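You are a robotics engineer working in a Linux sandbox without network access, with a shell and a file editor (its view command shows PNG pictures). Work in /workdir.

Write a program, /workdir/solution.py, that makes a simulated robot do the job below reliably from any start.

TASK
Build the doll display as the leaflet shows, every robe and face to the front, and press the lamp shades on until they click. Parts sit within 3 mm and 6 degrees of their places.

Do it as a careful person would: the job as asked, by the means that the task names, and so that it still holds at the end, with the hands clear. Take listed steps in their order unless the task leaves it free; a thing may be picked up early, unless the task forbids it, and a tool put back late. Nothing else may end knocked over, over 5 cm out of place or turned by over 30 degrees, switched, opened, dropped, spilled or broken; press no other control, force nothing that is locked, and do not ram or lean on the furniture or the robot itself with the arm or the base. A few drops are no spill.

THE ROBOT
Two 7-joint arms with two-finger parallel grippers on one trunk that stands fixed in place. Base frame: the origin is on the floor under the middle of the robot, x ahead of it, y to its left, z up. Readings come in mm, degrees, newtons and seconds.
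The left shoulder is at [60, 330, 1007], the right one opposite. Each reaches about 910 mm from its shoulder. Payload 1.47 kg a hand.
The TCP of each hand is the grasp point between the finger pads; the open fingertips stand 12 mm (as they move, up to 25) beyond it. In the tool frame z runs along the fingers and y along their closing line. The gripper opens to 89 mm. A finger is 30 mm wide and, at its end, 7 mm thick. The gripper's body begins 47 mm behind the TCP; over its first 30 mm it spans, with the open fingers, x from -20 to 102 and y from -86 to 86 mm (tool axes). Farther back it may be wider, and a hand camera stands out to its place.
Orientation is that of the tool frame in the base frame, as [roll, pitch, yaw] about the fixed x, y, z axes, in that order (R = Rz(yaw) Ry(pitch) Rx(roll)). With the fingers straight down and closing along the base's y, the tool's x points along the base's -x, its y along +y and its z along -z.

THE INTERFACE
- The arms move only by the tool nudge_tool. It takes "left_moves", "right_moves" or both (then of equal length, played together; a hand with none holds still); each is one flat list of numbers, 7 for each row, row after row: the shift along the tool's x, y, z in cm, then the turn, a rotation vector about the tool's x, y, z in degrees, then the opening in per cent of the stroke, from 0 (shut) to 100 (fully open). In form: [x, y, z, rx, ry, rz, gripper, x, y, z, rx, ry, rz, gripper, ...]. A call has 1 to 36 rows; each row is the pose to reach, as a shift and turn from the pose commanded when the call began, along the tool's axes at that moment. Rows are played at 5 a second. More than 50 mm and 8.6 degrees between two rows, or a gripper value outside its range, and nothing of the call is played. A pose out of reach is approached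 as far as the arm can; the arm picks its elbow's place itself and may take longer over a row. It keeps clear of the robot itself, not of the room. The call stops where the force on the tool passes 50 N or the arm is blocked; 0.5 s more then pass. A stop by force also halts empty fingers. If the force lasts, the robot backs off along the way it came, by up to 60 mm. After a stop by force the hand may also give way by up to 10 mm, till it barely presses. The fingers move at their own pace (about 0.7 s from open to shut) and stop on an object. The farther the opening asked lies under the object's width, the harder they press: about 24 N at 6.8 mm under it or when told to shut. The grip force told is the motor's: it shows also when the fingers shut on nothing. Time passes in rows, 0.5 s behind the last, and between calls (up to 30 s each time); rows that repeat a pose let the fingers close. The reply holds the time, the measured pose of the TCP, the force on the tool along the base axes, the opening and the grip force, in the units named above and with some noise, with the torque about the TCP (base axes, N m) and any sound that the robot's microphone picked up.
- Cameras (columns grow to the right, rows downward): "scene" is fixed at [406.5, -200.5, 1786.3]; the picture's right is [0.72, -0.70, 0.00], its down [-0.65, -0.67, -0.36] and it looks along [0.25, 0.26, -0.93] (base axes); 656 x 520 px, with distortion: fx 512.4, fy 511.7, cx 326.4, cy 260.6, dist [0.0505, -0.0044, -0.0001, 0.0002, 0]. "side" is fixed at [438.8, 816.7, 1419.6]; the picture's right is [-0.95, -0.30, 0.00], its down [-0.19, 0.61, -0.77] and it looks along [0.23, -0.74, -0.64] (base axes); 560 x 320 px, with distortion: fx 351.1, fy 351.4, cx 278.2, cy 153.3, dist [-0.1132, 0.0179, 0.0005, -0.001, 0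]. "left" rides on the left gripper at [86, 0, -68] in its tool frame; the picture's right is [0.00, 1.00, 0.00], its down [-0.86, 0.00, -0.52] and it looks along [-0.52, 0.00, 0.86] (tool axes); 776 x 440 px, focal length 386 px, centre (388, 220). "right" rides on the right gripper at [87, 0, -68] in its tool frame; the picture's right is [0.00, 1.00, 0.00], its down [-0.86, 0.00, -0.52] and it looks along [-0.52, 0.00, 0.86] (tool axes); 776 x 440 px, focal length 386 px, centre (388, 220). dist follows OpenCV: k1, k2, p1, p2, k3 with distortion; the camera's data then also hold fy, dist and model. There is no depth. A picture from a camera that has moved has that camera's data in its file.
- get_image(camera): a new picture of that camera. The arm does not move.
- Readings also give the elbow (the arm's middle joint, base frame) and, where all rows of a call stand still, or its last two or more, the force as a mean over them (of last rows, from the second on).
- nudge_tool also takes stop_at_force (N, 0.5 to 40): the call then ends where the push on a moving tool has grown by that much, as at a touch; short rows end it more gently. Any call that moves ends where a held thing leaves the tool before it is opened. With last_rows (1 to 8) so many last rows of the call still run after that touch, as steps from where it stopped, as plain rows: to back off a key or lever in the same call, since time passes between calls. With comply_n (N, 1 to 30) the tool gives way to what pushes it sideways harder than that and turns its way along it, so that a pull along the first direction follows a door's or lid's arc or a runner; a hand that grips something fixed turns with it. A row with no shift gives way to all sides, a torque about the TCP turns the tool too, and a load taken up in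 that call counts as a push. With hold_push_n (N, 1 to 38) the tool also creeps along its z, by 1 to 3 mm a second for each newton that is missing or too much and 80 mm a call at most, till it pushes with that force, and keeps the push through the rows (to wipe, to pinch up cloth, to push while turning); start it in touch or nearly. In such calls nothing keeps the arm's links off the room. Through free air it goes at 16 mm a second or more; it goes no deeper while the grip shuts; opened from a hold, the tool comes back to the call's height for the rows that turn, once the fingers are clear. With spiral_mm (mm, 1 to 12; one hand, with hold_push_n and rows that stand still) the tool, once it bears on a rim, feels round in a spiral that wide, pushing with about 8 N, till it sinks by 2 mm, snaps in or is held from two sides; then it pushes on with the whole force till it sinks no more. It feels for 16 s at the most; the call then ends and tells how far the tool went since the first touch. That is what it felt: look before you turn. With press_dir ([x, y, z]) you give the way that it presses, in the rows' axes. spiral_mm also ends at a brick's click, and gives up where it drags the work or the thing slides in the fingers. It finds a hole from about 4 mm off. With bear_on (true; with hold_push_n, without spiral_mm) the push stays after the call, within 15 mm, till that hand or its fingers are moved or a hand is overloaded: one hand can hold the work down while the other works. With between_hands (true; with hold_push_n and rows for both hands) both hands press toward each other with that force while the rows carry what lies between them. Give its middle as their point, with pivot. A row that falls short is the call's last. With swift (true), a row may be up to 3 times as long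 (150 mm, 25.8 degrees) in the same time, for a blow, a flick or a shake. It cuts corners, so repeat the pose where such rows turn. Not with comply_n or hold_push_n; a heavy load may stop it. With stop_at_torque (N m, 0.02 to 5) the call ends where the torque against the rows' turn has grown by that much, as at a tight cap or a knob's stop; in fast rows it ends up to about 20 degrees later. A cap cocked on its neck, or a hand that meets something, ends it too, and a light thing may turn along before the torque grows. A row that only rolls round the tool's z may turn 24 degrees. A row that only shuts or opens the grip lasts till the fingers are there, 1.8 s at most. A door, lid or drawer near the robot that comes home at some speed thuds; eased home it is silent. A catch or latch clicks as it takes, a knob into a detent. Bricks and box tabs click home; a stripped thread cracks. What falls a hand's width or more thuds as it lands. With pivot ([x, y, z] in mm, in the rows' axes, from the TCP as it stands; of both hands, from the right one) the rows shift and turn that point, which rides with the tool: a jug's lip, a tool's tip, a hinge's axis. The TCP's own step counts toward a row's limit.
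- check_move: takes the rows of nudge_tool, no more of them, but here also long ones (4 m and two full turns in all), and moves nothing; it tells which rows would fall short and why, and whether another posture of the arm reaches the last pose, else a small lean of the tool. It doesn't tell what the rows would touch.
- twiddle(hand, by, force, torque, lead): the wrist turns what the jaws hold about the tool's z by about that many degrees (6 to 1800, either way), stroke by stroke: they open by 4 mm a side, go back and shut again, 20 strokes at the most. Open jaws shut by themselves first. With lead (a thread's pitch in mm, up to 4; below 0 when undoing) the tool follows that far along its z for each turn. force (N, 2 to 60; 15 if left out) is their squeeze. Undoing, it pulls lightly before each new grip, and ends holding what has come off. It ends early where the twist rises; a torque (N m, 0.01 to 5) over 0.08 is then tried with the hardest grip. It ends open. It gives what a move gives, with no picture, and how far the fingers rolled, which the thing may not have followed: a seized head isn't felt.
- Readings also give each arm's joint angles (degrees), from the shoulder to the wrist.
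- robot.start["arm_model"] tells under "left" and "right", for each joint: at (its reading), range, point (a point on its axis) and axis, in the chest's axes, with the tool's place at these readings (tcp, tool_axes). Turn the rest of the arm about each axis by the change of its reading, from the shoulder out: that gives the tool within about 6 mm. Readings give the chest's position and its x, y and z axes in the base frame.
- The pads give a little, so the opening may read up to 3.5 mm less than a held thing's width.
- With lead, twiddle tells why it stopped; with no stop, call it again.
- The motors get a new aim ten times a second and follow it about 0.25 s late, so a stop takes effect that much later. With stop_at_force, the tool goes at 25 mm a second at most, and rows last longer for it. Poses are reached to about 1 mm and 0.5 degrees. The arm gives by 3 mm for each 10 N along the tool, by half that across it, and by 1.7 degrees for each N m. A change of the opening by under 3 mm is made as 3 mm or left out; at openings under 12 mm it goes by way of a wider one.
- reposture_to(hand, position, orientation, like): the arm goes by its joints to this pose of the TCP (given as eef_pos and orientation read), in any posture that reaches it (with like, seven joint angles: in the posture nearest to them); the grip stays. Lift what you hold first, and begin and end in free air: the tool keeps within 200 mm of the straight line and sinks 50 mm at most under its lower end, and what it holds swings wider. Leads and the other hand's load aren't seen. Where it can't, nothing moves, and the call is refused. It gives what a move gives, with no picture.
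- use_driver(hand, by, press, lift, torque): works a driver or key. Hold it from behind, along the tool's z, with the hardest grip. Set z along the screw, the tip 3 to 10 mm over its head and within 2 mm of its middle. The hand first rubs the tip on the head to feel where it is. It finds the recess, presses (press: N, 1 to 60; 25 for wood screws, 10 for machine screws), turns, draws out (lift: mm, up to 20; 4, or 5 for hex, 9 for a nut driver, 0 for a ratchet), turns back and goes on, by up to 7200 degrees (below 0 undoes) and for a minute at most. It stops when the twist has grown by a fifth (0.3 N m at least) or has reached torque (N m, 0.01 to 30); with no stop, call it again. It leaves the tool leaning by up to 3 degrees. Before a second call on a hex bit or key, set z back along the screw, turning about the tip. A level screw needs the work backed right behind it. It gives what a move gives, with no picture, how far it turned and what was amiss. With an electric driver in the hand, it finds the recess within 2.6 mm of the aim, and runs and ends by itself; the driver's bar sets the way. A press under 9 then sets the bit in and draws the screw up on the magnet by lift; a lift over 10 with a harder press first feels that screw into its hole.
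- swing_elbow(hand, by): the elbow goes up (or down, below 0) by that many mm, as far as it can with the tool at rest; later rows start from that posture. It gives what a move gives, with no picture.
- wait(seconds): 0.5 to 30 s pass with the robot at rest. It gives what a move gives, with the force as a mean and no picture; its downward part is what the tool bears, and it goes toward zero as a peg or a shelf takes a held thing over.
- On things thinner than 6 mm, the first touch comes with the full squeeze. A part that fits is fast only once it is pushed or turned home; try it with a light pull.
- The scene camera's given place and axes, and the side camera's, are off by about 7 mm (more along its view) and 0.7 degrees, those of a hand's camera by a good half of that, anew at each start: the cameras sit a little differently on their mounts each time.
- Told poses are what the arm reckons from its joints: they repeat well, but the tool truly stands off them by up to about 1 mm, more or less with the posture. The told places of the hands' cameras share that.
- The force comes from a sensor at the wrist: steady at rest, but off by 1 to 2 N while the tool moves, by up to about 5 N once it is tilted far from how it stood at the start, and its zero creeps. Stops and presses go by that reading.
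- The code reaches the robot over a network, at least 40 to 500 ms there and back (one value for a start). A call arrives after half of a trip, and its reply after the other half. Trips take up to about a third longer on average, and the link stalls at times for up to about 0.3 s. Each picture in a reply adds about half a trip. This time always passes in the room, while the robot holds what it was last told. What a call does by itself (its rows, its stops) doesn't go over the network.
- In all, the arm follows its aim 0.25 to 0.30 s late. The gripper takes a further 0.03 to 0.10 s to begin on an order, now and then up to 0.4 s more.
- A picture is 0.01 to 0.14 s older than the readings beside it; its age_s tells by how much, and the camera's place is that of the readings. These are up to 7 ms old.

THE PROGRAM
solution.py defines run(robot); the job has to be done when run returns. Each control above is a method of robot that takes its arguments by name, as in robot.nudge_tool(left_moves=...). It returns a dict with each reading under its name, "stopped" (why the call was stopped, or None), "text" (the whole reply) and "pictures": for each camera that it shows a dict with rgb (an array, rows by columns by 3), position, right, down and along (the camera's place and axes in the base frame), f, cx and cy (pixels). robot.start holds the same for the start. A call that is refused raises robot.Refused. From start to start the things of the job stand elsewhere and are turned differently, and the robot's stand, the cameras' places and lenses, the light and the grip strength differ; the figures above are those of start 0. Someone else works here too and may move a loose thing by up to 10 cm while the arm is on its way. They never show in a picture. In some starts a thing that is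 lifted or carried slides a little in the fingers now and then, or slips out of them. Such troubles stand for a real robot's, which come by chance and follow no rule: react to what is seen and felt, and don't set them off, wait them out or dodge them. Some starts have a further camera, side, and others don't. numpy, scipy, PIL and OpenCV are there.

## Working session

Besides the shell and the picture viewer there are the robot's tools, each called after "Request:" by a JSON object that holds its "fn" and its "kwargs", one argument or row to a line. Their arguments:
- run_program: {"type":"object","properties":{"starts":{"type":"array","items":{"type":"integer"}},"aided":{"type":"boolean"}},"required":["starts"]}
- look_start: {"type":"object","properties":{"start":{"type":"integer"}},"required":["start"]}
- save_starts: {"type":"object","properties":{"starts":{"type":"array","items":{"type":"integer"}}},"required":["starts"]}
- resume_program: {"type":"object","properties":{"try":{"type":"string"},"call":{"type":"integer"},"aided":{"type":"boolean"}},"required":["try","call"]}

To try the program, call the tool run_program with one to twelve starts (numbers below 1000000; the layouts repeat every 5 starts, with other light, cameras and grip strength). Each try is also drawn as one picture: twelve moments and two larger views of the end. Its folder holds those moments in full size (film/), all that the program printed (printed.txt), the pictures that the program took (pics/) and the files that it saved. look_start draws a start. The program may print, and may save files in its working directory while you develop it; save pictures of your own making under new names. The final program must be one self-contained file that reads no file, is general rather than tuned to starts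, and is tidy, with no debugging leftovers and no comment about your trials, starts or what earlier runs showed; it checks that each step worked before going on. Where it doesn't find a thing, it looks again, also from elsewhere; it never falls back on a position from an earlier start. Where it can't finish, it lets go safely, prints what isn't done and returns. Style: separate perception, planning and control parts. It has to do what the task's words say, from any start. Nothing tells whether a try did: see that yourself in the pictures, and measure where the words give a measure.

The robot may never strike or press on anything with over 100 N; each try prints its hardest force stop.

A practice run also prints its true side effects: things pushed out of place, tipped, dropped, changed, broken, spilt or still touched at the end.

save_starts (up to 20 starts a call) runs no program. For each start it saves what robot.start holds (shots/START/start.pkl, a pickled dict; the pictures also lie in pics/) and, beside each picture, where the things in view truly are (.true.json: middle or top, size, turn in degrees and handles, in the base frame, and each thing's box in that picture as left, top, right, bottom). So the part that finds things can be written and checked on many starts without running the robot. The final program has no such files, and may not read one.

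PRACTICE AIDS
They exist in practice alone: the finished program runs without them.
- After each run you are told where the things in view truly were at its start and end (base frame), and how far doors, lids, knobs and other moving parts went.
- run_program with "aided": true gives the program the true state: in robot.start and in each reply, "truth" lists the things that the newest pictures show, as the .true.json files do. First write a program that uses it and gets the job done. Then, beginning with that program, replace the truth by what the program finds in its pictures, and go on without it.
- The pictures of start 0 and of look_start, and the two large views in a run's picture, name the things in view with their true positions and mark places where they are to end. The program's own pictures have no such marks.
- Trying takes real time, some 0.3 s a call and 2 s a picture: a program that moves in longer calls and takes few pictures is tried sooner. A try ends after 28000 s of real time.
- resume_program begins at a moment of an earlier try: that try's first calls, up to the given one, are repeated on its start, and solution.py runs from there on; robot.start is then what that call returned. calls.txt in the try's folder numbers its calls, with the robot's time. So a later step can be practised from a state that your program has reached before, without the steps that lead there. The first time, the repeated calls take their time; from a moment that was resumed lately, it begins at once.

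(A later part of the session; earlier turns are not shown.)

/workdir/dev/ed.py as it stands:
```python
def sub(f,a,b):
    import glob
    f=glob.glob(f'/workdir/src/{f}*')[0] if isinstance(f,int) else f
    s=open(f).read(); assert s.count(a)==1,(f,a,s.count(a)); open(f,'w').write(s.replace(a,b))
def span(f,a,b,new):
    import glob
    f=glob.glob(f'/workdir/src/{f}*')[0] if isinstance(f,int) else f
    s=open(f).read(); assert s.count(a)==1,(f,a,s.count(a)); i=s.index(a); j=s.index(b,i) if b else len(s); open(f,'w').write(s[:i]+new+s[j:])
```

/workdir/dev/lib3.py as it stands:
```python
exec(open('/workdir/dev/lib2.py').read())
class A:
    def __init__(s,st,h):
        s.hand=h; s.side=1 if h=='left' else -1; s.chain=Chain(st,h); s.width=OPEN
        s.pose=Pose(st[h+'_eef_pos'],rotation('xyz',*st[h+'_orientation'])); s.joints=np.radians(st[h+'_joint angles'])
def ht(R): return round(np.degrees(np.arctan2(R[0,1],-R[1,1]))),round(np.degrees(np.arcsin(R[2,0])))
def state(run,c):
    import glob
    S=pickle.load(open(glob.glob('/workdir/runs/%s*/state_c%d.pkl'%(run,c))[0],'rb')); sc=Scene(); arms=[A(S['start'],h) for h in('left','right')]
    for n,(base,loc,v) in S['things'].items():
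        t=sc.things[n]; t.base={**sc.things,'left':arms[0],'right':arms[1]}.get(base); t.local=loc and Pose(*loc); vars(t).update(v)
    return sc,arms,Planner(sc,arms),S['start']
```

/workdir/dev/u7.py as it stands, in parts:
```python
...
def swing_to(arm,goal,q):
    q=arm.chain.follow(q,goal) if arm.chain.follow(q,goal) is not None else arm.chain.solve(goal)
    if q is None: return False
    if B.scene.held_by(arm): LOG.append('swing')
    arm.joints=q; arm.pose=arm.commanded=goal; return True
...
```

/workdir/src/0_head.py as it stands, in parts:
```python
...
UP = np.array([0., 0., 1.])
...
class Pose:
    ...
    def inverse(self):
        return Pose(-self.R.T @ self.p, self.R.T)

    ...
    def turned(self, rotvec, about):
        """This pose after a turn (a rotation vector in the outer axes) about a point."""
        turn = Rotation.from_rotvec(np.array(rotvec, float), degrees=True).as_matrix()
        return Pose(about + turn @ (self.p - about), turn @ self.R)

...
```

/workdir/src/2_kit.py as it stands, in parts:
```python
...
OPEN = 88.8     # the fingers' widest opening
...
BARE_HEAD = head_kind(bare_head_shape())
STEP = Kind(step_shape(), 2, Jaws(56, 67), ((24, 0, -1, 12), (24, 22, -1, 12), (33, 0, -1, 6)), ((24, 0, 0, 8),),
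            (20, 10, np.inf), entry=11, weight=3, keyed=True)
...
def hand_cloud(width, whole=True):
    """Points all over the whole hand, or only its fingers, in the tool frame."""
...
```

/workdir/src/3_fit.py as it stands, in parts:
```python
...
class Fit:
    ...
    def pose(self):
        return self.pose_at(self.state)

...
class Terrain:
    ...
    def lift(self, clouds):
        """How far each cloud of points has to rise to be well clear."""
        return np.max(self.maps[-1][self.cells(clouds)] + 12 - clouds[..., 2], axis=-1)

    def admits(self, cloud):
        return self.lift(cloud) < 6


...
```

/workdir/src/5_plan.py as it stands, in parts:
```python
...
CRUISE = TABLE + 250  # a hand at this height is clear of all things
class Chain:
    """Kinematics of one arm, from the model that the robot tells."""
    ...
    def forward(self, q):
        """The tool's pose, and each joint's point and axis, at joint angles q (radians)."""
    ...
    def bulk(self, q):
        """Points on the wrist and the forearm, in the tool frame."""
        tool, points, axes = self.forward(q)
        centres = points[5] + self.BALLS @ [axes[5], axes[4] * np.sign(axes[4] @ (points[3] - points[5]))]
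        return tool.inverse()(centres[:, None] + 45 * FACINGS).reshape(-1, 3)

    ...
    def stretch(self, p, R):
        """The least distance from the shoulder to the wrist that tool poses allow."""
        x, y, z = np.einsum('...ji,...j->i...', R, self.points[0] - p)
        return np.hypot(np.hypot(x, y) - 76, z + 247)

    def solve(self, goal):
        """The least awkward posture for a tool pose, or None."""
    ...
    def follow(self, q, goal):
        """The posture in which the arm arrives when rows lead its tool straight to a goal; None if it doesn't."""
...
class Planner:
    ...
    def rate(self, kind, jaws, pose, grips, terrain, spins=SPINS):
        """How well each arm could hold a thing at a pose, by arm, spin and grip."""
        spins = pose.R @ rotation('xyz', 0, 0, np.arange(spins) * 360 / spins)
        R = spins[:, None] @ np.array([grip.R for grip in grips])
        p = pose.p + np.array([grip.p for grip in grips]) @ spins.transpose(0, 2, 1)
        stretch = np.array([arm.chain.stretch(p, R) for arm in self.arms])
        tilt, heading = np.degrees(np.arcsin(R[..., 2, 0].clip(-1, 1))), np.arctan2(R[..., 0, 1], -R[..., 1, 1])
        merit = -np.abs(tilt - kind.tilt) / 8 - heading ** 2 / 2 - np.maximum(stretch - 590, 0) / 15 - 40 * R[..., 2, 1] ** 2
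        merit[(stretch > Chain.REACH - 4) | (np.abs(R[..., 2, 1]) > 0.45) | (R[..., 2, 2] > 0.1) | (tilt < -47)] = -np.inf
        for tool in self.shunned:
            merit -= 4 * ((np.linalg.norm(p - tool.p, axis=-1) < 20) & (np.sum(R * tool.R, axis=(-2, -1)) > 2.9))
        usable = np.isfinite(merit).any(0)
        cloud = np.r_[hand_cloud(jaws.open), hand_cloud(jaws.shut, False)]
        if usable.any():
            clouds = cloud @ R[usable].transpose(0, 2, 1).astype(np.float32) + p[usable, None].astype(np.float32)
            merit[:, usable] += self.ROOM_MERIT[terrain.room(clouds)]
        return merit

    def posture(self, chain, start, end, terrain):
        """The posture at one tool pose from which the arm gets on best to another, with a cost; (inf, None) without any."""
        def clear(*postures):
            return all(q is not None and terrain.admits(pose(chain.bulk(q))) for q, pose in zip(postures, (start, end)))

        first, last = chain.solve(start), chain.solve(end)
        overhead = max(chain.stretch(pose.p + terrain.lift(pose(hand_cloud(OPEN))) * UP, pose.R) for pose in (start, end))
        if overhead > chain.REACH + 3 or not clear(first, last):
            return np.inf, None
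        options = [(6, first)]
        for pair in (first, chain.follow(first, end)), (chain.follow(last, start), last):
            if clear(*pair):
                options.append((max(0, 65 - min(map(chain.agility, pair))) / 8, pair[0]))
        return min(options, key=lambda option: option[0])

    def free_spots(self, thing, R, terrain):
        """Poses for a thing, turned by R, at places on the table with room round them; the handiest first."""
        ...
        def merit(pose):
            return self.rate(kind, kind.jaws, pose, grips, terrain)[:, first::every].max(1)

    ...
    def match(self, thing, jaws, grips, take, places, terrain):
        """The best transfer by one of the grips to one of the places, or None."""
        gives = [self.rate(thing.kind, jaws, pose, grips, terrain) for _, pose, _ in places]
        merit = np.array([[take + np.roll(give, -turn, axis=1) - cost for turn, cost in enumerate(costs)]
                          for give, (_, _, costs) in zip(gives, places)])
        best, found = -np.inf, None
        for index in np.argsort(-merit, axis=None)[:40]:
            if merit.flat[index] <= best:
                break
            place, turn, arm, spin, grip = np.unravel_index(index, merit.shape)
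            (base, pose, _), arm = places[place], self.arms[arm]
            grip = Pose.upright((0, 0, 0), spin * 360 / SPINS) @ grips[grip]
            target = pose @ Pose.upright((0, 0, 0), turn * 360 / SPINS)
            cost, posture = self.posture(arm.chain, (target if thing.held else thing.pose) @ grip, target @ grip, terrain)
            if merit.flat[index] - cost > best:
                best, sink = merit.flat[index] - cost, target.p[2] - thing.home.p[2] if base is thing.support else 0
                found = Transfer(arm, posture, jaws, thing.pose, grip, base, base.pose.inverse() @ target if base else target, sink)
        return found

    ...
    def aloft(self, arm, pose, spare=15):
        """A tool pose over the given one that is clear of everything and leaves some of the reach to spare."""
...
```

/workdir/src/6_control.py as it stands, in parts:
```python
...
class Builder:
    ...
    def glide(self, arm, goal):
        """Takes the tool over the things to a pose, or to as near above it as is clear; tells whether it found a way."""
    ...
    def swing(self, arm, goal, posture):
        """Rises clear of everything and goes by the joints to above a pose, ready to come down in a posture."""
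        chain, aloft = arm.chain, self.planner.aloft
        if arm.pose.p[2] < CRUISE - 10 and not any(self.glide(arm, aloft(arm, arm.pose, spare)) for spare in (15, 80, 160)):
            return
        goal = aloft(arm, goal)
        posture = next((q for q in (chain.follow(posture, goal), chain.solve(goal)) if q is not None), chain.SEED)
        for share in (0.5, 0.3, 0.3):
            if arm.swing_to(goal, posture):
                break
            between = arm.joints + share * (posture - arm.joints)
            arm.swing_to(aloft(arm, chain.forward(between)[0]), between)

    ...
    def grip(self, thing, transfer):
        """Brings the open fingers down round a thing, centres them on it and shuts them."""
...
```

```bash
cd /workdir && export OMP_NUM_THREADS=1; (for p in "53:right stem" "57:yellow body" "60:purple body"; do echo "== $p"; TR="${p#*:}" python3 dev/u7.py ${p%%:*} 1 1.1; done > /tmp/a.txt 2>&1 &  for p in "68:pink tree" "72:yellow body" "52:right leaf"; do echo "== $p"; TR="${p#*:}" python3 dev/u7.py ${p%%:*} 1 1.1; done > /tmp/b.txt 2>&1; wait); cat /tmp/a.txt /tmp/b.txt | sed 's/np.int64//g' | cut -c1-260 | awk '/^==/{n=0} {n++; if(n<12) print}'
```

```text
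== 53:right stem
     transfer False left (25, 30) (7, 30) step [734. -45. 787.] str 359 591 [ 51.  27. -44. 136.   1.  -0.  38.]
     glide True right [730.  23. 990.] -> [730.  23. 990.] (-2, 45) [ 71.  49. -56.  82.  22.  28.  26.] 
     swing_to True [ 450. -400. 1080.] [ -7. -32.  -4. 134.   2.  58. -12.]
     swing_to True [594. 307. 990.] [ 118.   11. -114.  128.  -10.   30.   39.]
     glide False left [594. 307. 990.] -> [594. 307. 857.] (25, 30) [ 118.   11. -114.  128.  -10.   30.   39.] [(395, 990, 1, 2)]
     transfer False left (52, 30) (7, 30) step [734. -45. 787.] str 405 591 [ 59.  33. -51. 126.  -8.  19.  75.]
     glide True left [599. 300. 857.] -> [599. 300. 857.] (52, 30) [ 69.  29. -61. 125.  -4.  27.  70.] 
     transfer True left (52, 30) (7, 30) step [734. -45. 787.] str 405 591 [ 47.  53. -21.  71.  -7.  35.  50.]
     glide True left [676. -52. 863.] -> [676. -52. 858.] (7, 30) [ 58.  47. -30.  82.  -0.  34.  47.] 
     transfer True left (7, 30) (7, 30) step [734. -45. 787.] str 564 591 [ 47.  53. -21.  71.  -7.  35.  50.]
== 57:yellow body
     transfer False right (18, 45) (59, 45) dais [687.  55. 760.] str 333 525 [ 21.  33.  -1. 142.   2. -40.   1.]
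     glide True right [678. 116. 990.] -> [678. 116. 990.] (-13, 40) [ 72.  57. -56.  60.  15.  53.  51.] 
     swing_to True [ 571. -152.  990.] [ 12.  -6.   7. 142.  -3.  -1.   4.]
     glide False right [ 571. -152.  990.] -> [ 571. -152.  815.] (18, 45) [ 12.  -6.   7. 142.  -3.  -1.   4.] [(329, 990, 1, 2)]
     transfer False right (0, 60) (41, 60) dais [687.  55. 760.] str 329 499 [ 44.  47.  -9. 137.  33. -59.   9.]
     swing_to True [ 566. -150.  990.] [ 57.   6. -17. 138.  67. -36. -38.]
     glide True right [ 566. -150.  815.] -> [ 566. -150.  815.] (0, 60) [ 46.  37. -12. 141.  34. -54.   5.] 
     transfer True right (0, 60) (41, 60) dais [687.  55. 760.] str 322 499 [ 14.  57.  17. 102. -13. -35. -10.]
     glide True right [649.  22. 804.] -> [649.  22. 804.] (41, 60) [ 27.  49.  -4. 111. -24. -42.  12.] 
     transfer True right (41, 60) (41, 60) dais [687.  55. 760.] str 457 499 [ 14.  57.  17. 102. -13. -35. -10.]
== 60:purple body
     transfer False right (7, 45) (30, 45) step [743.   2. 800.] str 284 530 [ 20.  30.  -5. 151.   6. -46.   4.]
     glide True right [748.  85. 990.] -> [748.  85. 990.] (12, 40) [ 52.  49. -31.  64.  12.  34.  18.] 
     swing_to True [ 538. -231.  990.] [ -3. -18.  15. 153.  -3.  -0.  10.]
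     glide False right [ 538. -231.  990.] -> [ 538. -231.  822.] (7, 45) [ -3. -18.  15. 153.  -3.  -0.  10.] [(280, 990, 1, 2)]
     transfer False right (34, 45) (57, 45) step [743.   2. 800.] str 290 551 [-38.  36.  35. 149. -21. -35. -27.]
     swing_to True [ 538. -233.  990.] [-106.   39.  109.  146.  -50.   13.    7.]
     glide True right [ 538. -233.  822.] -> [ 538. -233.  822.] (34, 45) [-46.  25.  42. 151. -31. -27. -13.] 
     transfer True right (34, 45) (57, 45) step [743.   2. 800.] str 284 551 [ -7.  57.  39.  87.   4.  11. -53.]
     glide True right [719. -35. 849.] -> [719. -35. 845.] (57, 45) [-24.  60.  54.  95. -35.  13. -27.] 
     transfer True right (57, 45) (57, 45) step [743.   2. 800.] str 519 551 [ -7.  57.  39.  87.   4.  11. -53.]
== 68:pink tree
     transfer False left (15, 40) (12, 40) dais [686. -54. 754.] str 301 556 [ 25.  34. -53. 144. -43. -38.  48.]
     glide True left [671. 191. 990.] -> [671. 191. 990.] (-24, 40) [-30.  12.  43. 120.   6.  12. -20.] 
     swing_to True [548. 476. 990.] [ -5. -13. -12. 145.  -6.   8.   3.]
     glide False left [548. 476. 990.] -> [548. 476. 844.] (15, 40) [ -5. -13. -12. 145.  -6.   8.   3.] [(318, 990, 1, 2)]
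     transfer False left (-66, 40) (21, 40) dais [686. -54. 754.] str 444 575 [ -18.   62.  -33.   76. -110.  -81.   41.]
     swing_to True [551. 482. 990.] [ -46.   11.   13.  106.   39.   74. -113.]
     glide True left [551. 482. 844.] -> [551. 482. 844.] (-66, 40) [ -44.   23.   14.  114.   42.   57. -125.] 
     transfer True left (-66, 40) (21, 40) dais [686. -54. 754.] str 443 575 [ 64.  58. -37.  78. -10.  33.  75.]
     glide True left [ 551.  482. 1059.] -> [ 551.  482. 1059.] (-66, 40) [ -46.    9.   13.   99.   38.   82. -107.] 
     swing_to True [ 644.  -70. 1059.] [ 70.  39. -42.  68. -11.  59.  65.]
== 72:yellow body
     transfer False right (25, 45) (51, 45) dais [691.  49. 760.] str 330 519 [ 15.  33.   5. 142.  -3. -40.  -3.]
     glide True right [691. 110. 990.] -> [691. 110. 990.] (-12, 40) [ 70.  60. -59.  58.  20.  53.  47.] 
     swing_to True [ 559. -132.  990.] [ 40.  -7. -17. 143.   8.  -1. -11.]
     glide False right [ 559. -132.  990.] -> [ 559. -132.  815.] (25, 45) [ 40.  -7. -17. 143.   8.  -1. -11.] [(326, 990, 1, 2)]
     transfer False left (7, 50) (33, 50) dais [691.  49. 760.] str 511 537 [ 95.  66. -54.  99.  -3.  14.  81.]
     swing_to True [ 450. -400. 1080.] [ -7. -32.  -4. 134.   2.  58. -12.]
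     swing_to True [ 557. -131.  990.] [102.  43. -64.  98.  -9.  32.  68.]
     glide True left [ 557. -131.  815.] -> [ 557. -131.  815.] (7, 50) [ 96.  60. -56. 101.  -4.  17.  78.] 
     transfer True left (7, 50) (33, 50) dais [691.  49. 760.] str 508 537 [ 73.  64. -52.  91.  -8.  27.  88.]
     glide True left [652.  23. 805.] -> [652.  23. 805.] (33, 50) [ 83.  65. -58.  96.   1.  29.  84.] 
== 52:right leaf
     transfer False left (-92, 37) (1, 40) dais [799. -27. 746.] str 629 622 [-19.  59.  28.  51.  14.  78. -99.]
     glide True right [751. -48. 990.] -> [751. -48. 990.] (1, 45) [ 62.  41. -47.  90.  19.  20.  17.] 
     swing_to True [ 450. -400. 1080.] [ -7. -32.  -4. 134.   2.  58. -12.]
     swing_to True [717. 271. 990.] [-22.  47.  30.  56.  16.  83. -96.]
     glide True left [747. 268. 940.] -> [747. 268. 936.] (-92, 37) [-18.  58.  28.  44.  13.  84. -96.] 
     transfer True left (-92, 40) (1, 40) dais [799. -27. 746.] str 635 622 [ 40.  60. -21.  56.  -7.  32.  40.]
     glide True left [ 762.  -28. 1050.] -> [762. -28. 918.] (1, 40) [ 38.  43. -11.  58. -17.  46.  41.] 
     transfer True left (1, 40) (1, 40) dais [799. -27. 746.] str 618 622 [ 40.  60. -21.  56.  -7.  32.  40.]
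     glide False left [ 762.  -28. 1050.] -> [802. -27. 918.] (1, 40) [ 38.  43. -11.  58. -17.  46.  41.] [(650, 1049, 2, 3), (650, 1049, 13, 14), (650, 1049, 15, 16)]
     swing_to True [ 739.    3. 1145.] [ 42.  36. -21.  56.  -8.  55.  32.]
```

```bash
cd /workdir && cp -r src src_045 && python3 - <<'P'
exec(open('dev/ed.py').read())
span(5,"    def posture(self, chain, start, end, terrain):","        options = [(6, first)]",'''    def posture(self, chain, start, end, terrain, load=np.zeros((0, 3))):
        """The posture at one tool pose from which the arm gets on best to another, with a cost; (inf, None) without any."""
        def clear(*postures):
            return all(q is not None and terrain.admits(pose(chain.bulk(q))) for q, pose in zip(postures, (start, end)))

        def overhead(pose, cloud, back=0):
            return chain.stretch(pose.p + terrain.lift(pose(cloud) + back * np.cross(pose.R[:, 1], UP)) * UP, pose.R)

        first, last = chain.solve(start), chain.solve(end)
        if max(overhead(start, hand_cloud(OPEN)), overhead(end, hand_cloud(OPEN))) > chain.REACH + 3 or not clear(first, last):
            return np.inf, None
        taut = max(0, overhead(end, np.r_[hand_cloud(OPEN), load], 40) - chain.REACH + 14) / 3
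''')
sub(5,"""        return min(options, key=lambda option: option[0])

    def free_spots""","""        cost, posture = min(options, key=lambda option: option[0])
        return cost + taut, posture

    def free_spots""")
sub(5,"""            cost, posture = self.posture(arm.chain, (target if thing.held else thing.pose) @ grip, target @ grip, terrain)
""","""            start, load = (target if thing.held else thing.pose) @ grip, grip.inverse()(thing.shape.points)
            cost, posture = self.posture(arm.chain, start, target @ grip, terrain, load)
""")
sub(5,"""        merit[(stretch > Chain.REACH - 4) |""","""        merit -= np.maximum(stretch - Chain.REACH + 5, 0)
        merit[(stretch > Chain.REACH) |""")
sub(2,"((24, 0, -1, 12), (24, 22, -1, 12), (33, 0, -1, 6))","((24, 0, -1, 12), (24, 22, -1, 12), (33, 0, -1, 6), (24, 45, -1, 12))")
P
cat dev/lib2.py | head -20; export OMP_NUM_THREADS=1; (for p in "52:1.1:right leaf" "14:1.4:right leaf"; do IFS=: read s w n <<<"$p"; echo "== $p"; TR="$n" python3 dev/u7.py $s 1 $w; done > /tmp/a.txt 2>&1 &  (echo == 51; TR=step python3 dev/u7.py 51 1 1.1; echo == 100;  TR=step python3 dev/u7.py 100 1 1.2 m) > /tmp/b.txt 2>&1; wait); cat /tmp/a.txt /tmp/b.txt | sed 's/np.int64//g' | cut -c1-260 | awk '/^==/{n=0} {n++; if(n<14 || /dais \[/) print}'
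```

```text
import glob, pickle, json, sys, time, os
for f in sorted(glob.glob('/workdir/src/[0-9]*.py')): exec(open(f).read())
np.set_printoptions(precision=2,suppress=True,linewidth=170)
_s=open('/workdir/dev/devlib.py').read()
exec(_s[_s.index('RUNS='):_s.index("exec(open('/workdir/dev/kitp.py')")])
def mounts(f='/workdir/dev/m_cam.pkl'): return {k:Pose(*v) for k,v in pickle.load(open(f,'rb')).items()}
def getview(run,tag,M=None):
    d=load(run,tag); h='r' if tag[0]=='r' else 'l'
    return View(d['pic'],told(d['pic'])@NOM.inverse(),NOM if M is None else M[run[0],h],d['w'])
== 52:1.1:right leaf
     transfer False left (-92, 47) (1, 50) dais [799. -27. 746.] str 633 599 [-34.  78.  74.  47. -23.  82. -87.]
     glide True right [751. -48. 990.] -> [751. -48. 990.] (1, 45) [ 62.  41. -47.  90.  19.  20.  17.] 
     swing_to True [ 450. -400. 1080.] [ -7. -32.  -4. 134.   2.  58. -12.]
     swing_to True [717. 272. 990.] [-41.  69.  78.  56. -20.  84. -81.]
     glide True left [747. 270. 940.] -> [747. 270. 936.] (-92, 47) [-32.  75.  74.  42. -22.  86. -85.] 
     transfer True left (-92, 50) (1, 50) dais [799. -27. 746.] str 638 599 [ 49.  59. -34.  68.  -7.  17.  47.]
     glide True left [ 760.  -28. 1050.] -> [760. -28. 919.] (1, 50) [ 40.  37. -14.  72. -32.  32.  55.] 
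     transfer True left (1, 50) (1, 50) dais [799. -27. 746.] str 587 599 [ 49.  59. -34.  68.  -7.  17.  47.]
     glide True left [ 800.  -27. 1050.] -> [800. -27. 919.] (1, 50) [ 36.  47. -11.  56. -28.  36.  48.] 
     transfer True left (1, 50) (1, 50) dais [799. -27. 746.] str 600 599 [ 49.  59. -34.  68.  -7.  17.  47.]
52 dais [730  61   0] ["middle leaf[749 323  -2] x1 ['swing']"] 16s
== 14:1.4:right leaf
     transfer False left (-90, 52) (4, 55) dais [814. -30. 746.] str 629 609 [-37.  84.  85.  50. -31.  80. -82.]
     glide True right [767. -54. 990.] -> [767. -54. 990.] (4, 45) [ 52.  38. -36.  87.  10.  18.  18.] 
     swing_to True [ 450. -400. 1080.] [ -7. -32.  -4. 134.   2.  58. -12.]
     swing_to True [729. 267. 990.] [-41.  77.  89.  54. -28.  84. -76.]
     glide True left [749. 265. 939.] -> [749. 265. 936.] (-90, 52) [-36.  81.  86.  47. -30.  84. -81.] 
     transfer True left (-90, 55) (4, 55) dais [814. -30. 746.] str 633 609 [ 51.  65. -41.  63.  -8.  16.  56.]
     glide True left [ 774.  -33. 1050.] -> [774. -33. 919.] (4, 55) [ 53.  44. -34.  70. -20.  27.  54.] 
     transfer True left (4, 55) (4, 55) dais [814. -30. 746.] str 594 609 [ 51.  65. -41.  63.  -8.  16.  56.]
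     glide True left [ 814.  -30. 1050.] -> [814. -30. 919.] (4, 55) [ 45.  53. -30.  53. -15.  32.  49.] 
     transfer True left (4, 55) (4, 55) dais [814. -30. 746.] str 609 609 [ 51.  65. -41.  63.  -8.  16.  56.]
14 dais [739  55   3] ["right stem[623 313  -6] x1 ['swing']", "pink tree[620 430 -11] x1 ['swing']"] 16s
== 51
     transfer False right (98, 50) (87, 50) dais [767.  53. 760.] str 477 637 [-31.  61.  57. 108.   6.  29. -97.]
     swing_to True [ 450.  400. 1080.] [ -7. -32.  -4. 134.   2.  58. -12.]
     swing_to True [568. -23. 990.] [-42.  41.  73. 105.  13.  48. -85.]
     glide True right [568. -23. 826.] -> [568. -23. 826.] (98, 50) [-34.  55.  61. 110.   8.  33. -94.] 
     transfer True right (98, 50) (87, 50) dais [767.  53. 760.] str 475 637 [  0.  78.  39.  44.  14.  52. -89.]
     glide True right [762. -37. 814.] -> [762. -37. 809.] (87, 50) [-10.  75.  48.  53.   4.  51. -86.] 
     transfer True right (87, 50) (87, 50) dais [767.  53. 760.] str 626 637 [  0.  78.  39.  44.  14.  52. -89.]
     glide True right [764.   3. 814.] -> [764.   3. 809.] (87, 50) [ -4.  78.  48.  46.   4.  52. -84.] 
     transfer True right (87, 50) (87, 50) dais [767.  53. 760.] str 636 637 [  0.  78.  39.  44.  14.  52. -89.]
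51 dais [740  54  -2] [] 16s
== 100
     transfer False left (-79, 50) (-87, 50) dais [764. -62. 760.] str 425 638 [-31.  62.  58. 121.  -5.   0. -73.]
     swing_to True [ 450. -400. 1080.] [ -7. -32.  -4. 134.   2.  58. -12.]
     swing_to True [558.  -7. 990.] [-48.  40.  83. 120.   3.  22. -60.]
     glide True left [558.  -7. 826.] -> [558.  -7. 826.] (-79, 50) [-34.  55.  63. 123.  -3.   4. -70.] 
     transfer True left (-79, 50) (-87, 50) dais [764. -62. 760.] str 421 638 [  1.  79.  39.  43.  14.  52. -88.]
     glide True left [760.  28. 814.] -> [760.  28. 809.] (-87, 50) [-12.  79.  56.  53.  -6.  51. -82.] 
     transfer True left (-87, 50) (-87, 50) dais [764. -62. 760.] str 626 638 [  1.  79.  39.  43.  14.  52. -88.]
     glide True left [762. -12. 814.] -> [762. -12. 809.] (-87, 50) [ -5.  81.  56.  45.  -7.  52. -80.] 
     transfer True left (-87, 50) (-87, 50) dais [764. -62. 760.] str 636 638 [  1.  79.  39.  43.  14.  52. -88.]
100 dais [738 -62   2] [] 16s
```

```bash
cd /workdir && export OMP_NUM_THREADS=1; (timeout 560 python3 dev/u7.py 200 33 1.3 > /tmp/a.txt 2>&1 & timeout 560 python3 dev/u7.py 300 33 1.3 m > /tmp/b.txt 2>&1; wait); cat /tmp/a.txt /tmp/b.txt | grep -v "\] \[\] " | grep -E "x[2-9]|FAIL|SHORT|Error" | cut -c1-330; wc -l /tmp/a.txt /tmp/b.txt; cat /tmp/a.txt /tmp/b.txt | grep -o "'swing'" | wc -l
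```

```text
208 dais [743  65  -4] ["purple body[ 547 -238  -30] x1 ['swing']", "left stem[599 347 -17] x2 ['the hand found no way']"] 16s
218 dais [744  63   4] ["pink tree[535 419   4] x4 ['the hand found no way']"] 17s
226 dais [733  66   7] ["pink tree[594 383  13] x2 ['the hand found no way']"] 16s
228 dais [732  58   0] ["purple body[ 591 -230   -5] x2 ['the hand found no way']"] 15s
329 dais [717 -52   4] ["left stem[ 616 -339   11] x2 ['the hand found no way']"] 17s
  33 /tmp/a.txt
  33 /tmp/b.txt
  66 total
26
```

```bash
cd /workdir && grep -l "found no way" runs/03[0-9]*/printed.txt runs/04*/printed.txt | tr '\n' ' '; export OMP_NUM_THREADS=1; TR="pink tree" python3 dev/u7.py 218 1 1.3 | cut -c1-220 | head -30
```

```text
runs/037_start55/printed.txt runs/038_start60/printed.txt runs/043_start89/printed.txt      transfer False left (13, 40) (14, 40) dais [709. -62. 754.] str 271 583 [ 42.  35. -61. 151. -38. -40.  50.]
     glide True left [683. 181. 990.] -> [683. 181. 990.] (-4, 40) [ 45.  13. -32. 117.  -3.  12.  15.] 
     swing_to True [531. 419. 990.] [-15. -19.   5. 151.  -2.   8.   5.]
     glide True left [531. 419. 844.] -> [531. 419. 844.] (13, 40) [-61.  18.  63. 151.  46. -29. -42.] 
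     transfer True left (13, 40) (14, 40) dais [709. -62. 754.] str 268 583 [ 60.  60. -35.  75.  -9.  29.  67.]
     glide False left [531. 419. 811.] -> [ 531.  419. 1059.] (13, 40) [-57.  28.  58. 151.  42. -38. -43.] [(325, 1058, 1, 2), (325, 1058, 2, 6), (376, 1058, 10, 12)]
     glide False left [531. 419. 811.] -> [ 531.  419. 1059.] (13, 40) [-57.  28.  58. 151.  42. -38. -43.] [(325, 1058, 1, 2), (325, 1058, 2, 6), (376, 1058, 10, 12)]
     glide False left [531. 419. 811.] -> [ 531.  419. 1059.] (13, 40) [-57.  28.  58. 151.  42. -38. -43.] [(325, 1058, 1, 2), (325, 1058, 2, 6), (376, 1058, 10, 12)]
     glide False left [531. 419. 811.] -> [665. -73. 823.] (14, 40) [-57.  28.  58. 151.  42. -38. -43.] [(560, 830, 22, 25), (560, 830, 22, 25), (560, 830, 22, 25)]
     transfer True left (13, 40) (14, 40) dais [709. -62. 754.] str 268 583 [ 60.  60. -35.  75.  -9.  29.  67.]
     glide False left [531. 419. 811.] -> [ 531.  419. 1059.] (13, 40) [-57.  28.  58. 151.  42. -38. -43.] [(325, 1058, 1, 2), (325, 1058, 2, 6), (376, 1058, 10, 12)]
     glide False left [531. 419. 811.] -> [ 531.  419. 1059.] (13, 40) [-57.  28.  58. 151.  42. -38. -43.] [(325, 1058, 1, 2), (325, 1058, 2, 6), (376, 1058, 10, 12)]
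     glide False left [531. 419. 811.] -> [ 531.  419. 1059.] (13, 40) [-57.  28.  58. 151.  42. -38. -43.] [(325, 1058, 1, 2), (325, 1058, 2, 6), (376, 1058, 10, 12)]
     glide False left [531. 419. 811.] -> [665. -73. 823.] (14, 40) [-57.  28.  58. 151.  42. -38. -43.] [(560, 830, 22, 25), (560, 830, 22, 25), (560, 830, 22, 25)]
     glide True left [492. 410. 809.] -> [492. 410. 809.] (13, 40) [-63.  26.  64. 159.  39. -42. -38.] 
     glide True left [531. 419. 809.] -> [531. 419. 809.] (13, 40) [-57.  29.  58. 151.  42. -39. -43.] 
     transfer False left (22, 40) (-67, 40) dais [709. -62. 754.] str 273 567 [-26.  23.  29. 150.  41. -37. -23.]
     glide True left [531. 419. 990.] -> [531. 419. 990.] (13, 40) [-114.   11.  117.  122.  140.  -29. -137.] 
     swing_to True [531. 418. 990.] [ -20.   -2.   20.  119.  150.  -28. -135.]
     glide True left [531. 418. 844.] -> [531. 418. 844.] (22, 40) [-18.  11.  23. 150.  50. -27. -28.] 
     transfer True left (22, 40) (-67, 40) dais [709. -62. 754.] str 270 567 [  3.  57.  34.  81.   6.  19. -56.]
     glide True left [692. -21. 898.] -> [692. -21. 823.] (-67, 40) [ -9.  46.  44.  91.  -0.  25. -51.] 
     transfer True left (-67, 40) (-67, 40) dais [709. -62. 754.] str 539 567 [  3.  57.  34.  81.   6.  19. -56.]
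     glide True left [707. -58. 853.] -> [707. -58. 823.] (-67, 40) [ -1.  55.  39.  82.  -3.  23. -49.] 
     transfer True left (-67, 40) (-67, 40) dais [709. -62. 754.] str 566 567 [  3.  57.  34.  81.   6.  19. -56.]
218 dais [744  63   4] ["pink tree[535 419   4] x4 ['the hand found no way']"] 19s
```

```bash
cd /workdir && python3 - <<'P'
exec(open('dev/ed.py').read())
open('src/5_plan.py','a').write('''
    def perches(self, arm, pose):
        """Such poses to choose from. Leaning the hand more as it rises keeps the wrist from straightening."""
        return [self.aloft(arm, pose.turned(lean * pose.R[:, 1], pose.p), spare) for lean, spare in ((0, 15), (20, 15), (0, 80), (0, 160))]

    def approach(self, arm, goal, posture):
        """A pose aloft and a posture there, from which the arm comes down to a goal in a posture like the given."""
        chain, perches = arm.chain, self.perches(arm, goal)
        for perch in perches:
            there = chain.follow(posture, perch)
            back = chain.follow(there, goal)
            if back is not None and np.abs(back - posture).max() < 0.25:
                return perch, there
        there = chain.solve(perches[0])
        return perches[0], chain.SEED if there is None else there
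''')
span(6,"        chain, aloft = arm.chain, self.planner.aloft\n","        for share in (0.5, 0.3, 0.3):",'''        if arm.pose.p[2] < CRUISE - 10 and not any(self.glide(arm, perch) for perch in self.planner.perches(arm, arm.pose)):
            return
        goal, posture = self.planner.approach(arm, goal, posture)
''')
sub(6,"arm.swing_to(aloft(arm, chain.forward(between)[0]), between)","arm.swing_to(self.planner.aloft(arm, arm.chain.forward(between)[0]), between)")
P
tail -25 src/5_plan.py; export OMP_NUM_THREADS=1; (for s in 53 57 60 68 72 76; do python3 dev/u7.py $s 1 1.1; done > /tmp/a.txt 2>&1 &  (for s in 208 218 226 228; do python3 dev/u7.py $s 1 1.3; done; python3 dev/u7.py 329 1 1.3 m) > /tmp/b.txt 2>&1; wait); cat /tmp/a.txt /tmp/b.txt | cut -c1-400
```

```text
        return [route for _, route in sorted(routes, key=lambda entry: entry[0])[:3]]

    def aloft(self, arm, pose, spare=15):
        """A tool pose over the given one that is clear of everything and leaves some of the reach to spare."""
        held = self.scene.held_by(arm)
        pose = Pose((*pose.p[:2], max(pose.p[2], CRUISE + (held.shape.height if held else 0))), pose.R)
        for _ in range(30):
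            if arm.chain.stretch(pose.p, pose.R) > Chain.REACH - spare:
                pose = pose.shifted(10 * unit((arm.chain.points[0] - pose.p) * (1, 1, 0)))
        return pose

    def perches(self, arm, pose):
        """Such poses to choose from. Leaning the hand more as it rises keeps the wrist from straightening."""
        return [self.aloft(arm, pose.turned(lean * pose.R[:, 1], pose.p), spare) for lean, spare in ((0, 15), (20, 15), (0, 80), (0, 160))]

    def approach(self, arm, goal, posture):
        """A pose aloft and a posture there, from which the arm comes down to a goal in a posture like the given."""
        chain, perches = arm.chain, self.perches(arm, goal)
        for perch in perches:
            there = chain.follow(posture, perch)
            back = chain.follow(there, goal)
            if back is not None and np.abs(back - posture).max() < 0.25:
                return perch, there
        there = chain.solve(perches[0])
        return perches[0], chain.SEED if there is None else there
53 dais [711  65  -1] [] 15s
57 dais [732  59   4] [] 15s
60 dais [721  46  -5] [] 15s
68 dais [726  69   2] [] 15s
72 dais [737  46  -3] [] 15s
76 dais [736  73   2] ["step[545  25  -5] x1 ['swing']"] 16s
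208 dais [743  65  -4] [] 15s
218 dais [744  63   4] [] 15s
226 dais [733  66   7] [] 15s
228 dais [732  58   0] [] 14s
329 dais [717 -52   4] [] 15s
```

```bash
cd /workdir && export OMP_NUM_THREADS=1; (timeout 560 python3 dev/u7.py 400 34 1.4 > /tmp/a.txt 2>&1 & timeout 560 python3 dev/u7.py 500 34 1.4 m > /tmp/b.txt 2>&1; wait); cat /tmp/a.txt /tmp/b.txt | grep -v "\] \[\] " | grep -E "x[2-9]|FAIL|SHORT|Error" | cut -c1-330; wc -l /tmp/a.txt /tmp/b.txt; cat /tmp/a.txt /tmp/b.txt | grep -o "'swing'" | wc -l; cat dev/dbg.py
```

```text
505 dais [740 -67   7] ["middle leaf[ 759 -322    1] x4 ['the hand found no way'] FAILED"] 16s
  34 /tmp/a.txt
  34 /tmp/b.txt
  68 total
26


# ======================= dev hooks =======================
import pickle, time, traceback, sys, os
np.set_printoptions(precision=1,suppress=True,linewidth=200)
_LOG=open('log.txt','w',buffering=1); _T0=time.time(); _ST=dict(n=0,t=0,calls=0,truth=None)
def log(*a): print('[%4d %4.0f c%d]'%(time.time()-_T0,_ST['t'],_ST['calls']),*a,file=_LOG)
_print=print
def print(*a,**k):
    _print(*a,**k)
    if 'file' not in k: log('PRINT',*a)
def ht(R): return '(%d,%d)'%(round(np.degrees(np.arctan2(R[0,1],-R[1,1]))),round(np.degrees(np.arcsin(R[2,0]))))
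import warnings; warnings.simplefilter('ignore')
def eul(R): return Rotation.from_matrix(R).as_euler('xyz',degrees=True)
class Spy:
    def __init__(s,r): s.r=r; s.start=r.start; s.Refused=r.Refused
    def __getattr__(s,n):
        def f(**k):
            _ST['calls']+=1
            try: r=getattr(s.r,n)(**k)
            except s.Refused as e: log('REFUSED',n,str(e)[:150]); raise
            _ST['t']=r.get('time',_ST['t'])
            if n=='get_image': _ST['truth']=r.get('truth')
            o={a:b for a,b in k.items() if not a.endswith('moves')}
            if n=='check_move' and 'every row is in reach' not in r['text']: log('   check:',r['text'][:300].replace('\n',' | '))
            if n=='reposture_to' and _ST['b'].scene.held_by(_ST['b'].arms[k['hand']=='right']): log('   SWING WITH LOAD')
            if n=='reposture_to' and VERBOSE: log('   repo',np.array(r[k['hand']+'_eef_pos']),np.array(k['like']).astype(int),np.array(r[k['hand']+'_joint angles']).astype(int))
            if n=='nudge_tool':
                h='left' if 'left_moves' in k else 'right'
                extra=[l.replace('the force on the tool changed by as much as was asked','FORCE').replace('; the commanded pose is now the measured one','') for l in r['text'].split('\n') if not l.startswith(('left_','right_','time','chest','truth')) and 'joints allow' not in l]
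                if 'press_dir' in o: o.pop('press_dir')
                if 'hold_push_n' in o or o.get('stop_at_force',0) not in (0,3,15) or r['stopped'] or VERBOSE: log('   nudge',h[0],len(k[h+'_moves'])//7,o,np.array(r[h+'_eef_pos']),'F',np.array(r[h+'_contact_force']),np.array(r[h+'_joint angles']).astype(int) if VERBOSE else '','w%.1f'%r[h+'_width'],' | '.join(extra)[:330])
                elif any('heard' in l for l in extra): log('   sound',extra)
            return r
        return f
VERBOSE=False
def _wrap(cls,name,after):
    old=getattr(cls,name)
    def new(*a,**k):
        r=old(*a,**k); after(r,*a,**k); return r
    setattr(cls,name,new)
def _looked(v,arm):
    _ST['n']+=1; v.n=_ST['n']; v.picture['n']=v.n
    sc=_ST['b'].scene
    st={n:(t.pose.p,t.pose.R,getattr(t.base,'name',getattr(t.base,'hand',None))) for n,t in sc.things.items() if t.known}
    pickle.dump(dict(pic=v.picture,tool=(v.tool.p,v.tool.R),mount=(arm.mount.p,arm.mount.R),w=v.width,hand=arm.hand,state=st,truth=_ST['truth']),open('v%03d.pkl'%v.n,'wb'))
    log('  look',v.n,arm.hand[0],arm.pose.p,ht(arm.pose.R),'w%.1f'%arm.width,'ag%d'%arm.chain.agility(arm.joints))
_wrap(Arm,'look',_looked)
def _true(thing,pose):
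    T=_ST['truth']
    if isinstance(T,dict): T=T.get('things')
    if not T: return ''
    key={'hatted':'hatted','crowned':'crowned'}.get(thing.name.split()[0],thing.name.split()[-1])
    c=pose(thing.shape.centre); L=[t for t in T if key in t['name']]
    if not L: return ''
    t=min(L,key=lambda t:np.linalg.norm(np.array(t['centre'])-c))
    if np.linalg.norm(np.array(t['centre'])-c)>25: return ''
    return 'TRUE d%s foot %g yaw %g tilt %g'%(np.array(t['centre'][:2])-c[:2],t['foot_top_z'][0],wrap(t['yaw']+90),t['tilt'])
_acc=Scene.accept
def _accept(s,thing,fit,*a):
    before=thing.pose; r=_acc(s,thing,fit,*a); d=before.inverse()@fit.pose
    ns=[v.picture.get('n') for _,v in fit.sights]
    log('  fit',thing.name,'held' if thing.held else '',ns,'OK' if r else 'FAIL','%.2f/%d'%(fit.score,fit.count),'d',fit.pose.p-before.p,eul(d.R),'at',fit.pose.p,eul(fit.pose.R),_true(thing,fit.pose))
    pickle.dump((thing.name,ns,fit.pose.p,fit.pose.R,fit.score),_FITS); _FITS.flush()
    return r
_FITS=open('fits.pkl','wb')
Scene.accept=_accept
_wrap(Scene,'find',lambda r,s,t,v:log('  find',t.name,r,*((t.pose.p,eul(t.pose.R)) if r else ())))
_wrap(Planner,'transfer',lambda r,s,t,*a:(t.held and r and r.base is t.support and not r.sink>1) or log('  plan',t.name,*((r.arm.hand,ht((t.pose@r.grip).R),ht((r.target@r.grip).R),getattr(r.base,'name',None),r.target.p,round(r.target.yaw,1),'grip',r.grip.p,eul(r.grip.R),'PINCH %s'%r.jaws if r.jaws!=t.kind.jaws else '') if r else ['NONE'])))
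_wrap(Builder,'pick',lambda r,s,t,tr:log('  lifted',t.base.force))
_wrap(Builder,'withdraw',lambda r,s,a,t,*x,**k:log('  PLACED',t.name,'seated',t.seated,'turn %.1f'%t.turn))
_wrap(Arm,'set_fingers',lambda r,a,o:log('   fingers',o,'w%.1f'%a.width,a.pose.p,'F',a.force))
_wrap(Builder,'calibrate',lambda r,s,a:(pickle.dump((a.mount.p,a.mount.R),open('mount_%s.pkl'%a.hand,'wb')),log('  mount',a.mount.p,eul(a.mount.R))))
_ins=Builder.insert
def _insert(s,arm,thing,goal,sink):
    log('  insert',thing.name,'goal',goal.p,'sink %.1f'%sink)
    try: return _ins(s,arm,thing,goal,sink)
    finally: log('  inserted, tool-goal',arm.pose.p-goal.p,'F',arm.force)
Builder.insert=_insert
_fp=Builder.advance
def _advance(s,thing):
    log('=====',thing.name,s.attempts[thing]); _save(s); return _fp(s,thing)
Builder.advance=_advance
_np=Builder.next_part
def _next(s):
    if not ONLY: return _np(s)
    return next((t for t in s.scene.parts if any(o in t.name for o in ONLY) and not t.done and not (t.entered and s.attempts[t]>=9)),None)
Builder.next_part=_next
_insp=Builder.inspect
def _inspect(s):
    log('===== inspect'); _save(s); return _insp(s)
Builder.inspect=_inspect
ONLY=[]; RESUME=None; LIMIT=2
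class Enough(Exception): pass
_rec=Builder.recover
def _recover(s,*a,**k):
    _ST['rec']=_ST.get('rec',0)+1
    if _ST['rec']>LIMIT: raise Enough()
    _save(s); return _rec(s,*a,**k)
Builder.recover=_recover
def _save(b):
    S=dict(things={n:(getattr(t.base,'name',getattr(t.base,'hand',None)),t.local and (t.local.p,t.local.R),{k:v for k,v in vars(t).items() if isinstance(v,(bool,int,np.bool_))}) for n,t in b.scene.things.items()},
           origins={n:(getattr(t.origin[0],'name',None),t.origin[1].p,t.origin[1].R) for n,t in b.scene.things.items() if t.origin},
           jaws=[a.jaws and (a.jaws.shut,a.jaws.open) for a in b.arms],missed={n:t.missed for n,t in b.scene.things.items()},arms=[((a.mount.p,a.mount.R),a.opening) for a in b.arms],start=_ST['start'])
    pickle.dump(S,open('state_c%d.pkl'%_ST['calls'],'wb'))
def _load(spy):
    import glob
    global RESUME
    if isinstance(RESUME,list): RESUME=min(RESUME,key=lambda r:abs(float(open('/workdir/runs/%s/calls.txt'%r[0]).read().split('\n')[r[1]-1].split()[1])-spy.start['time']))
    S=pickle.load(open(glob.glob('/workdir/runs/%s*/state_c%d.pkl'%RESUME)[0],'rb')); now=spy.start; spy.start=_ST['start']=S['start']
    b=Builder(spy); _ST['calls']=RESUME[1]; now=spy.r.wait(seconds=.5); _ST['calls']+=1
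    for a,(m,o) in zip(b.arms,S['arms']):
        a.note(now); a.mount=Pose(*m); a.opening=o; pickle.dump(m,open('mount_%s.pkl'%a.hand,'wb'))
    for n,(base,loc,v) in S['things'].items():
        t=b.scene.things[n]; t.base={**b.scene.things,'left':b.arms[0],'right':b.arms[1]}.get(base); t.local=loc and Pose(*loc); vars(t).update(v)
    for n,(base,p,R) in S.get('origins',{}).items(): b.scene.things[n].origin=b.scene.things.get(base),Pose(p,R)
    for n,m in S.get('missed',{}).items(): b.scene.things[n].missed=m
    for a,j in zip(b.arms,S.get('jaws',[None]*2)): a.jaws=Jaws(*j) if j else (b.scene.held_by(a) or b.scene.parts[0]).kind.jaws
    b.begin=lambda:None
    return b
MAIN=lambda b:b.build()
# practice drops: the fingers are opened on the way
DROP=0; DROPS='.'; _DR=dict(rng=None,done=set(),skip=set())
_gl=Builder.glide
def _glide(s,arm,goal):
    import re
    t=s.scene.held_by(arm)
    if DROP and t and t.name not in _DR['done'] and np.linalg.norm(goal.p[:2]-arm.pose.p[:2])>45:
        _DR['done'].add(t.name); rng=_DR['rng']=_DR['rng'] or np.random.default_rng(int(1e3*abs(np.sum(_ST['start']['left_eef_pos'])+np.sum(_ST['start']['pictures']['left']['position'])))+SEED)
        route=next(filter(arm.can_follow,s.planner.routes(arm,goal)),None)
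        if route and rng.uniform()<DROP and re.search(DROPS,t.name):
            k=1+int(rng.uniform()*(len(route)-1)); rows=arm.rows(route[:k+2])[arm.hand+'_moves']
            if k+2>35: rows=arm.rows(route[:k+2][1::2])[arm.hand+'_moves']
            for j in (1,2,3):
                if len(rows)>=7*j+7: rows[-7*(j-1)-1]=min(100,100*(arm.width+14)/OPEN)
            rows[-1]=min(100,100*(arm.width+14)/OPEN)
            try: arm.note(arm.robot.nudge_tool(**{arm.hand+'_moves':rows}))
            except arm.robot.Refused: return _gl(s,arm,goal)
            log('  DROP',t.name,'at',t.pose.p); arm.move(rest=3); _ST['rec']=-LIMIT*0; raise Trouble('dropped')
    return _gl(s,arm,goal)
Builder.glide=_glide; SEED=0
0 and _wrap(Planner,'shove',lambda r,s,t:log('  SHOVE',*((r[0].hand,r[2].p,r[3].p-r[2].p,ht(r[2].R)) if r else ['NONE'])))
def drops(b):
    b.begin()
    for t in b.scene.parts:
        if ONLY and not any(o in t.name for o in ONLY): continue
        if t.support is not b.scene.dais and not t.support.done: continue
        _ST['rec']=0; stuck=0
        try:
            while not t.done and b.attempts[t]<10 and stuck<2:
                b.attempts[t]+=1
                try: b.advance(t)
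                except Trouble as e:
                    print(t.name,':',e); stuck+=('no grip' in str(e))*2
                    if stuck<2: b.recover(t)
        except Enough: pass
        if not t.done: print('FAILED',t.name)
        elif b.attempts[t]>1: log('  RECOVERED',t.name,b.attempts[t])
    for a in b.arms: b.park(a)
def run(robot):
    _ST['start']=robot.start
    b=_ST['b']=_load(Spy(robot)) if RESUME else Builder(Spy(robot))
    try: MAIN(b)
    except Enough: print('ENOUGH')
    except Exception: print(traceback.format_exc()[-900:])
    log('END')
```

```bash
cd /workdir && export OMP_NUM_THREADS=1; TR="middle leaf" python3 dev/u7.py 505 1 1.4 m | cut -c1-220 | head -22
```

```text
     transfer False right (91, 27) (8, 37) dais [808. -58. 754.] str 643 576 [-15.  62.  22.  38.   7.  84. -96.]
     glide True right [797.  32. 990.] -> [797.  32. 990.] (8, 45) [ 37.  49. -15.  63. -12.  28.  32.] 
     swing_to True [ 719. -312.  990.] [-18.  46.  21.  52.  12.  86. -96.]
     glide False right [ 719. -312.  990.] -> [ 759. -311.  936.] (91, 27) [-18.  46.  21.  52.  12.  86. -96.] [(650, 990, 2, 3)]
     transfer False right (-89, 28) (8, 32) dais [808. -58. 754.] str 642 593 [ 18.  62. -23.  39.  -8.  84.  96.]
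     swing_to True [ 719. -318.  990.] [ 22.  46. -22.  53. -13.  86.  96.]
     glide False right [ 719. -318.  990.] -> [ 759. -318.  936.] (-89, 28) [ 22.  46. -22.  53. -13.  86.  96.] [(649, 990, 2, 3)]
     transfer False right (91, 27) (8, 37) dais [808. -58. 754.] str 643 576 [-15.  62.  22.  38.   7.  84. -96.]
     swing_to True [ 719. -312.  990.] [-18.  46.  21.  52.  12.  86. -96.]
     glide False right [ 719. -312.  990.] -> [ 759. -311.  936.] (91, 27) [-18.  46.  21.  52.  12.  86. -96.] [(650, 990, 2, 3)]
     transfer False right (-89, 28) (8, 32) dais [808. -58. 754.] str 642 593 [ 18.  62. -23.  39.  -8.  84.  96.]
     swing_to True [ 719. -318.  990.] [ 22.  46. -22.  53. -13.  86.  96.]
     glide False right [ 719. -318.  990.] -> [ 759. -318.  936.] (-89, 28) [ 22.  46. -22.  53. -13.  86.  96.] [(649, 990, 2, 3)]
505 dais [740 -67   7] ["middle leaf[ 759 -322    1] x4 ['the hand found no way'] FAILED"] 17s
```

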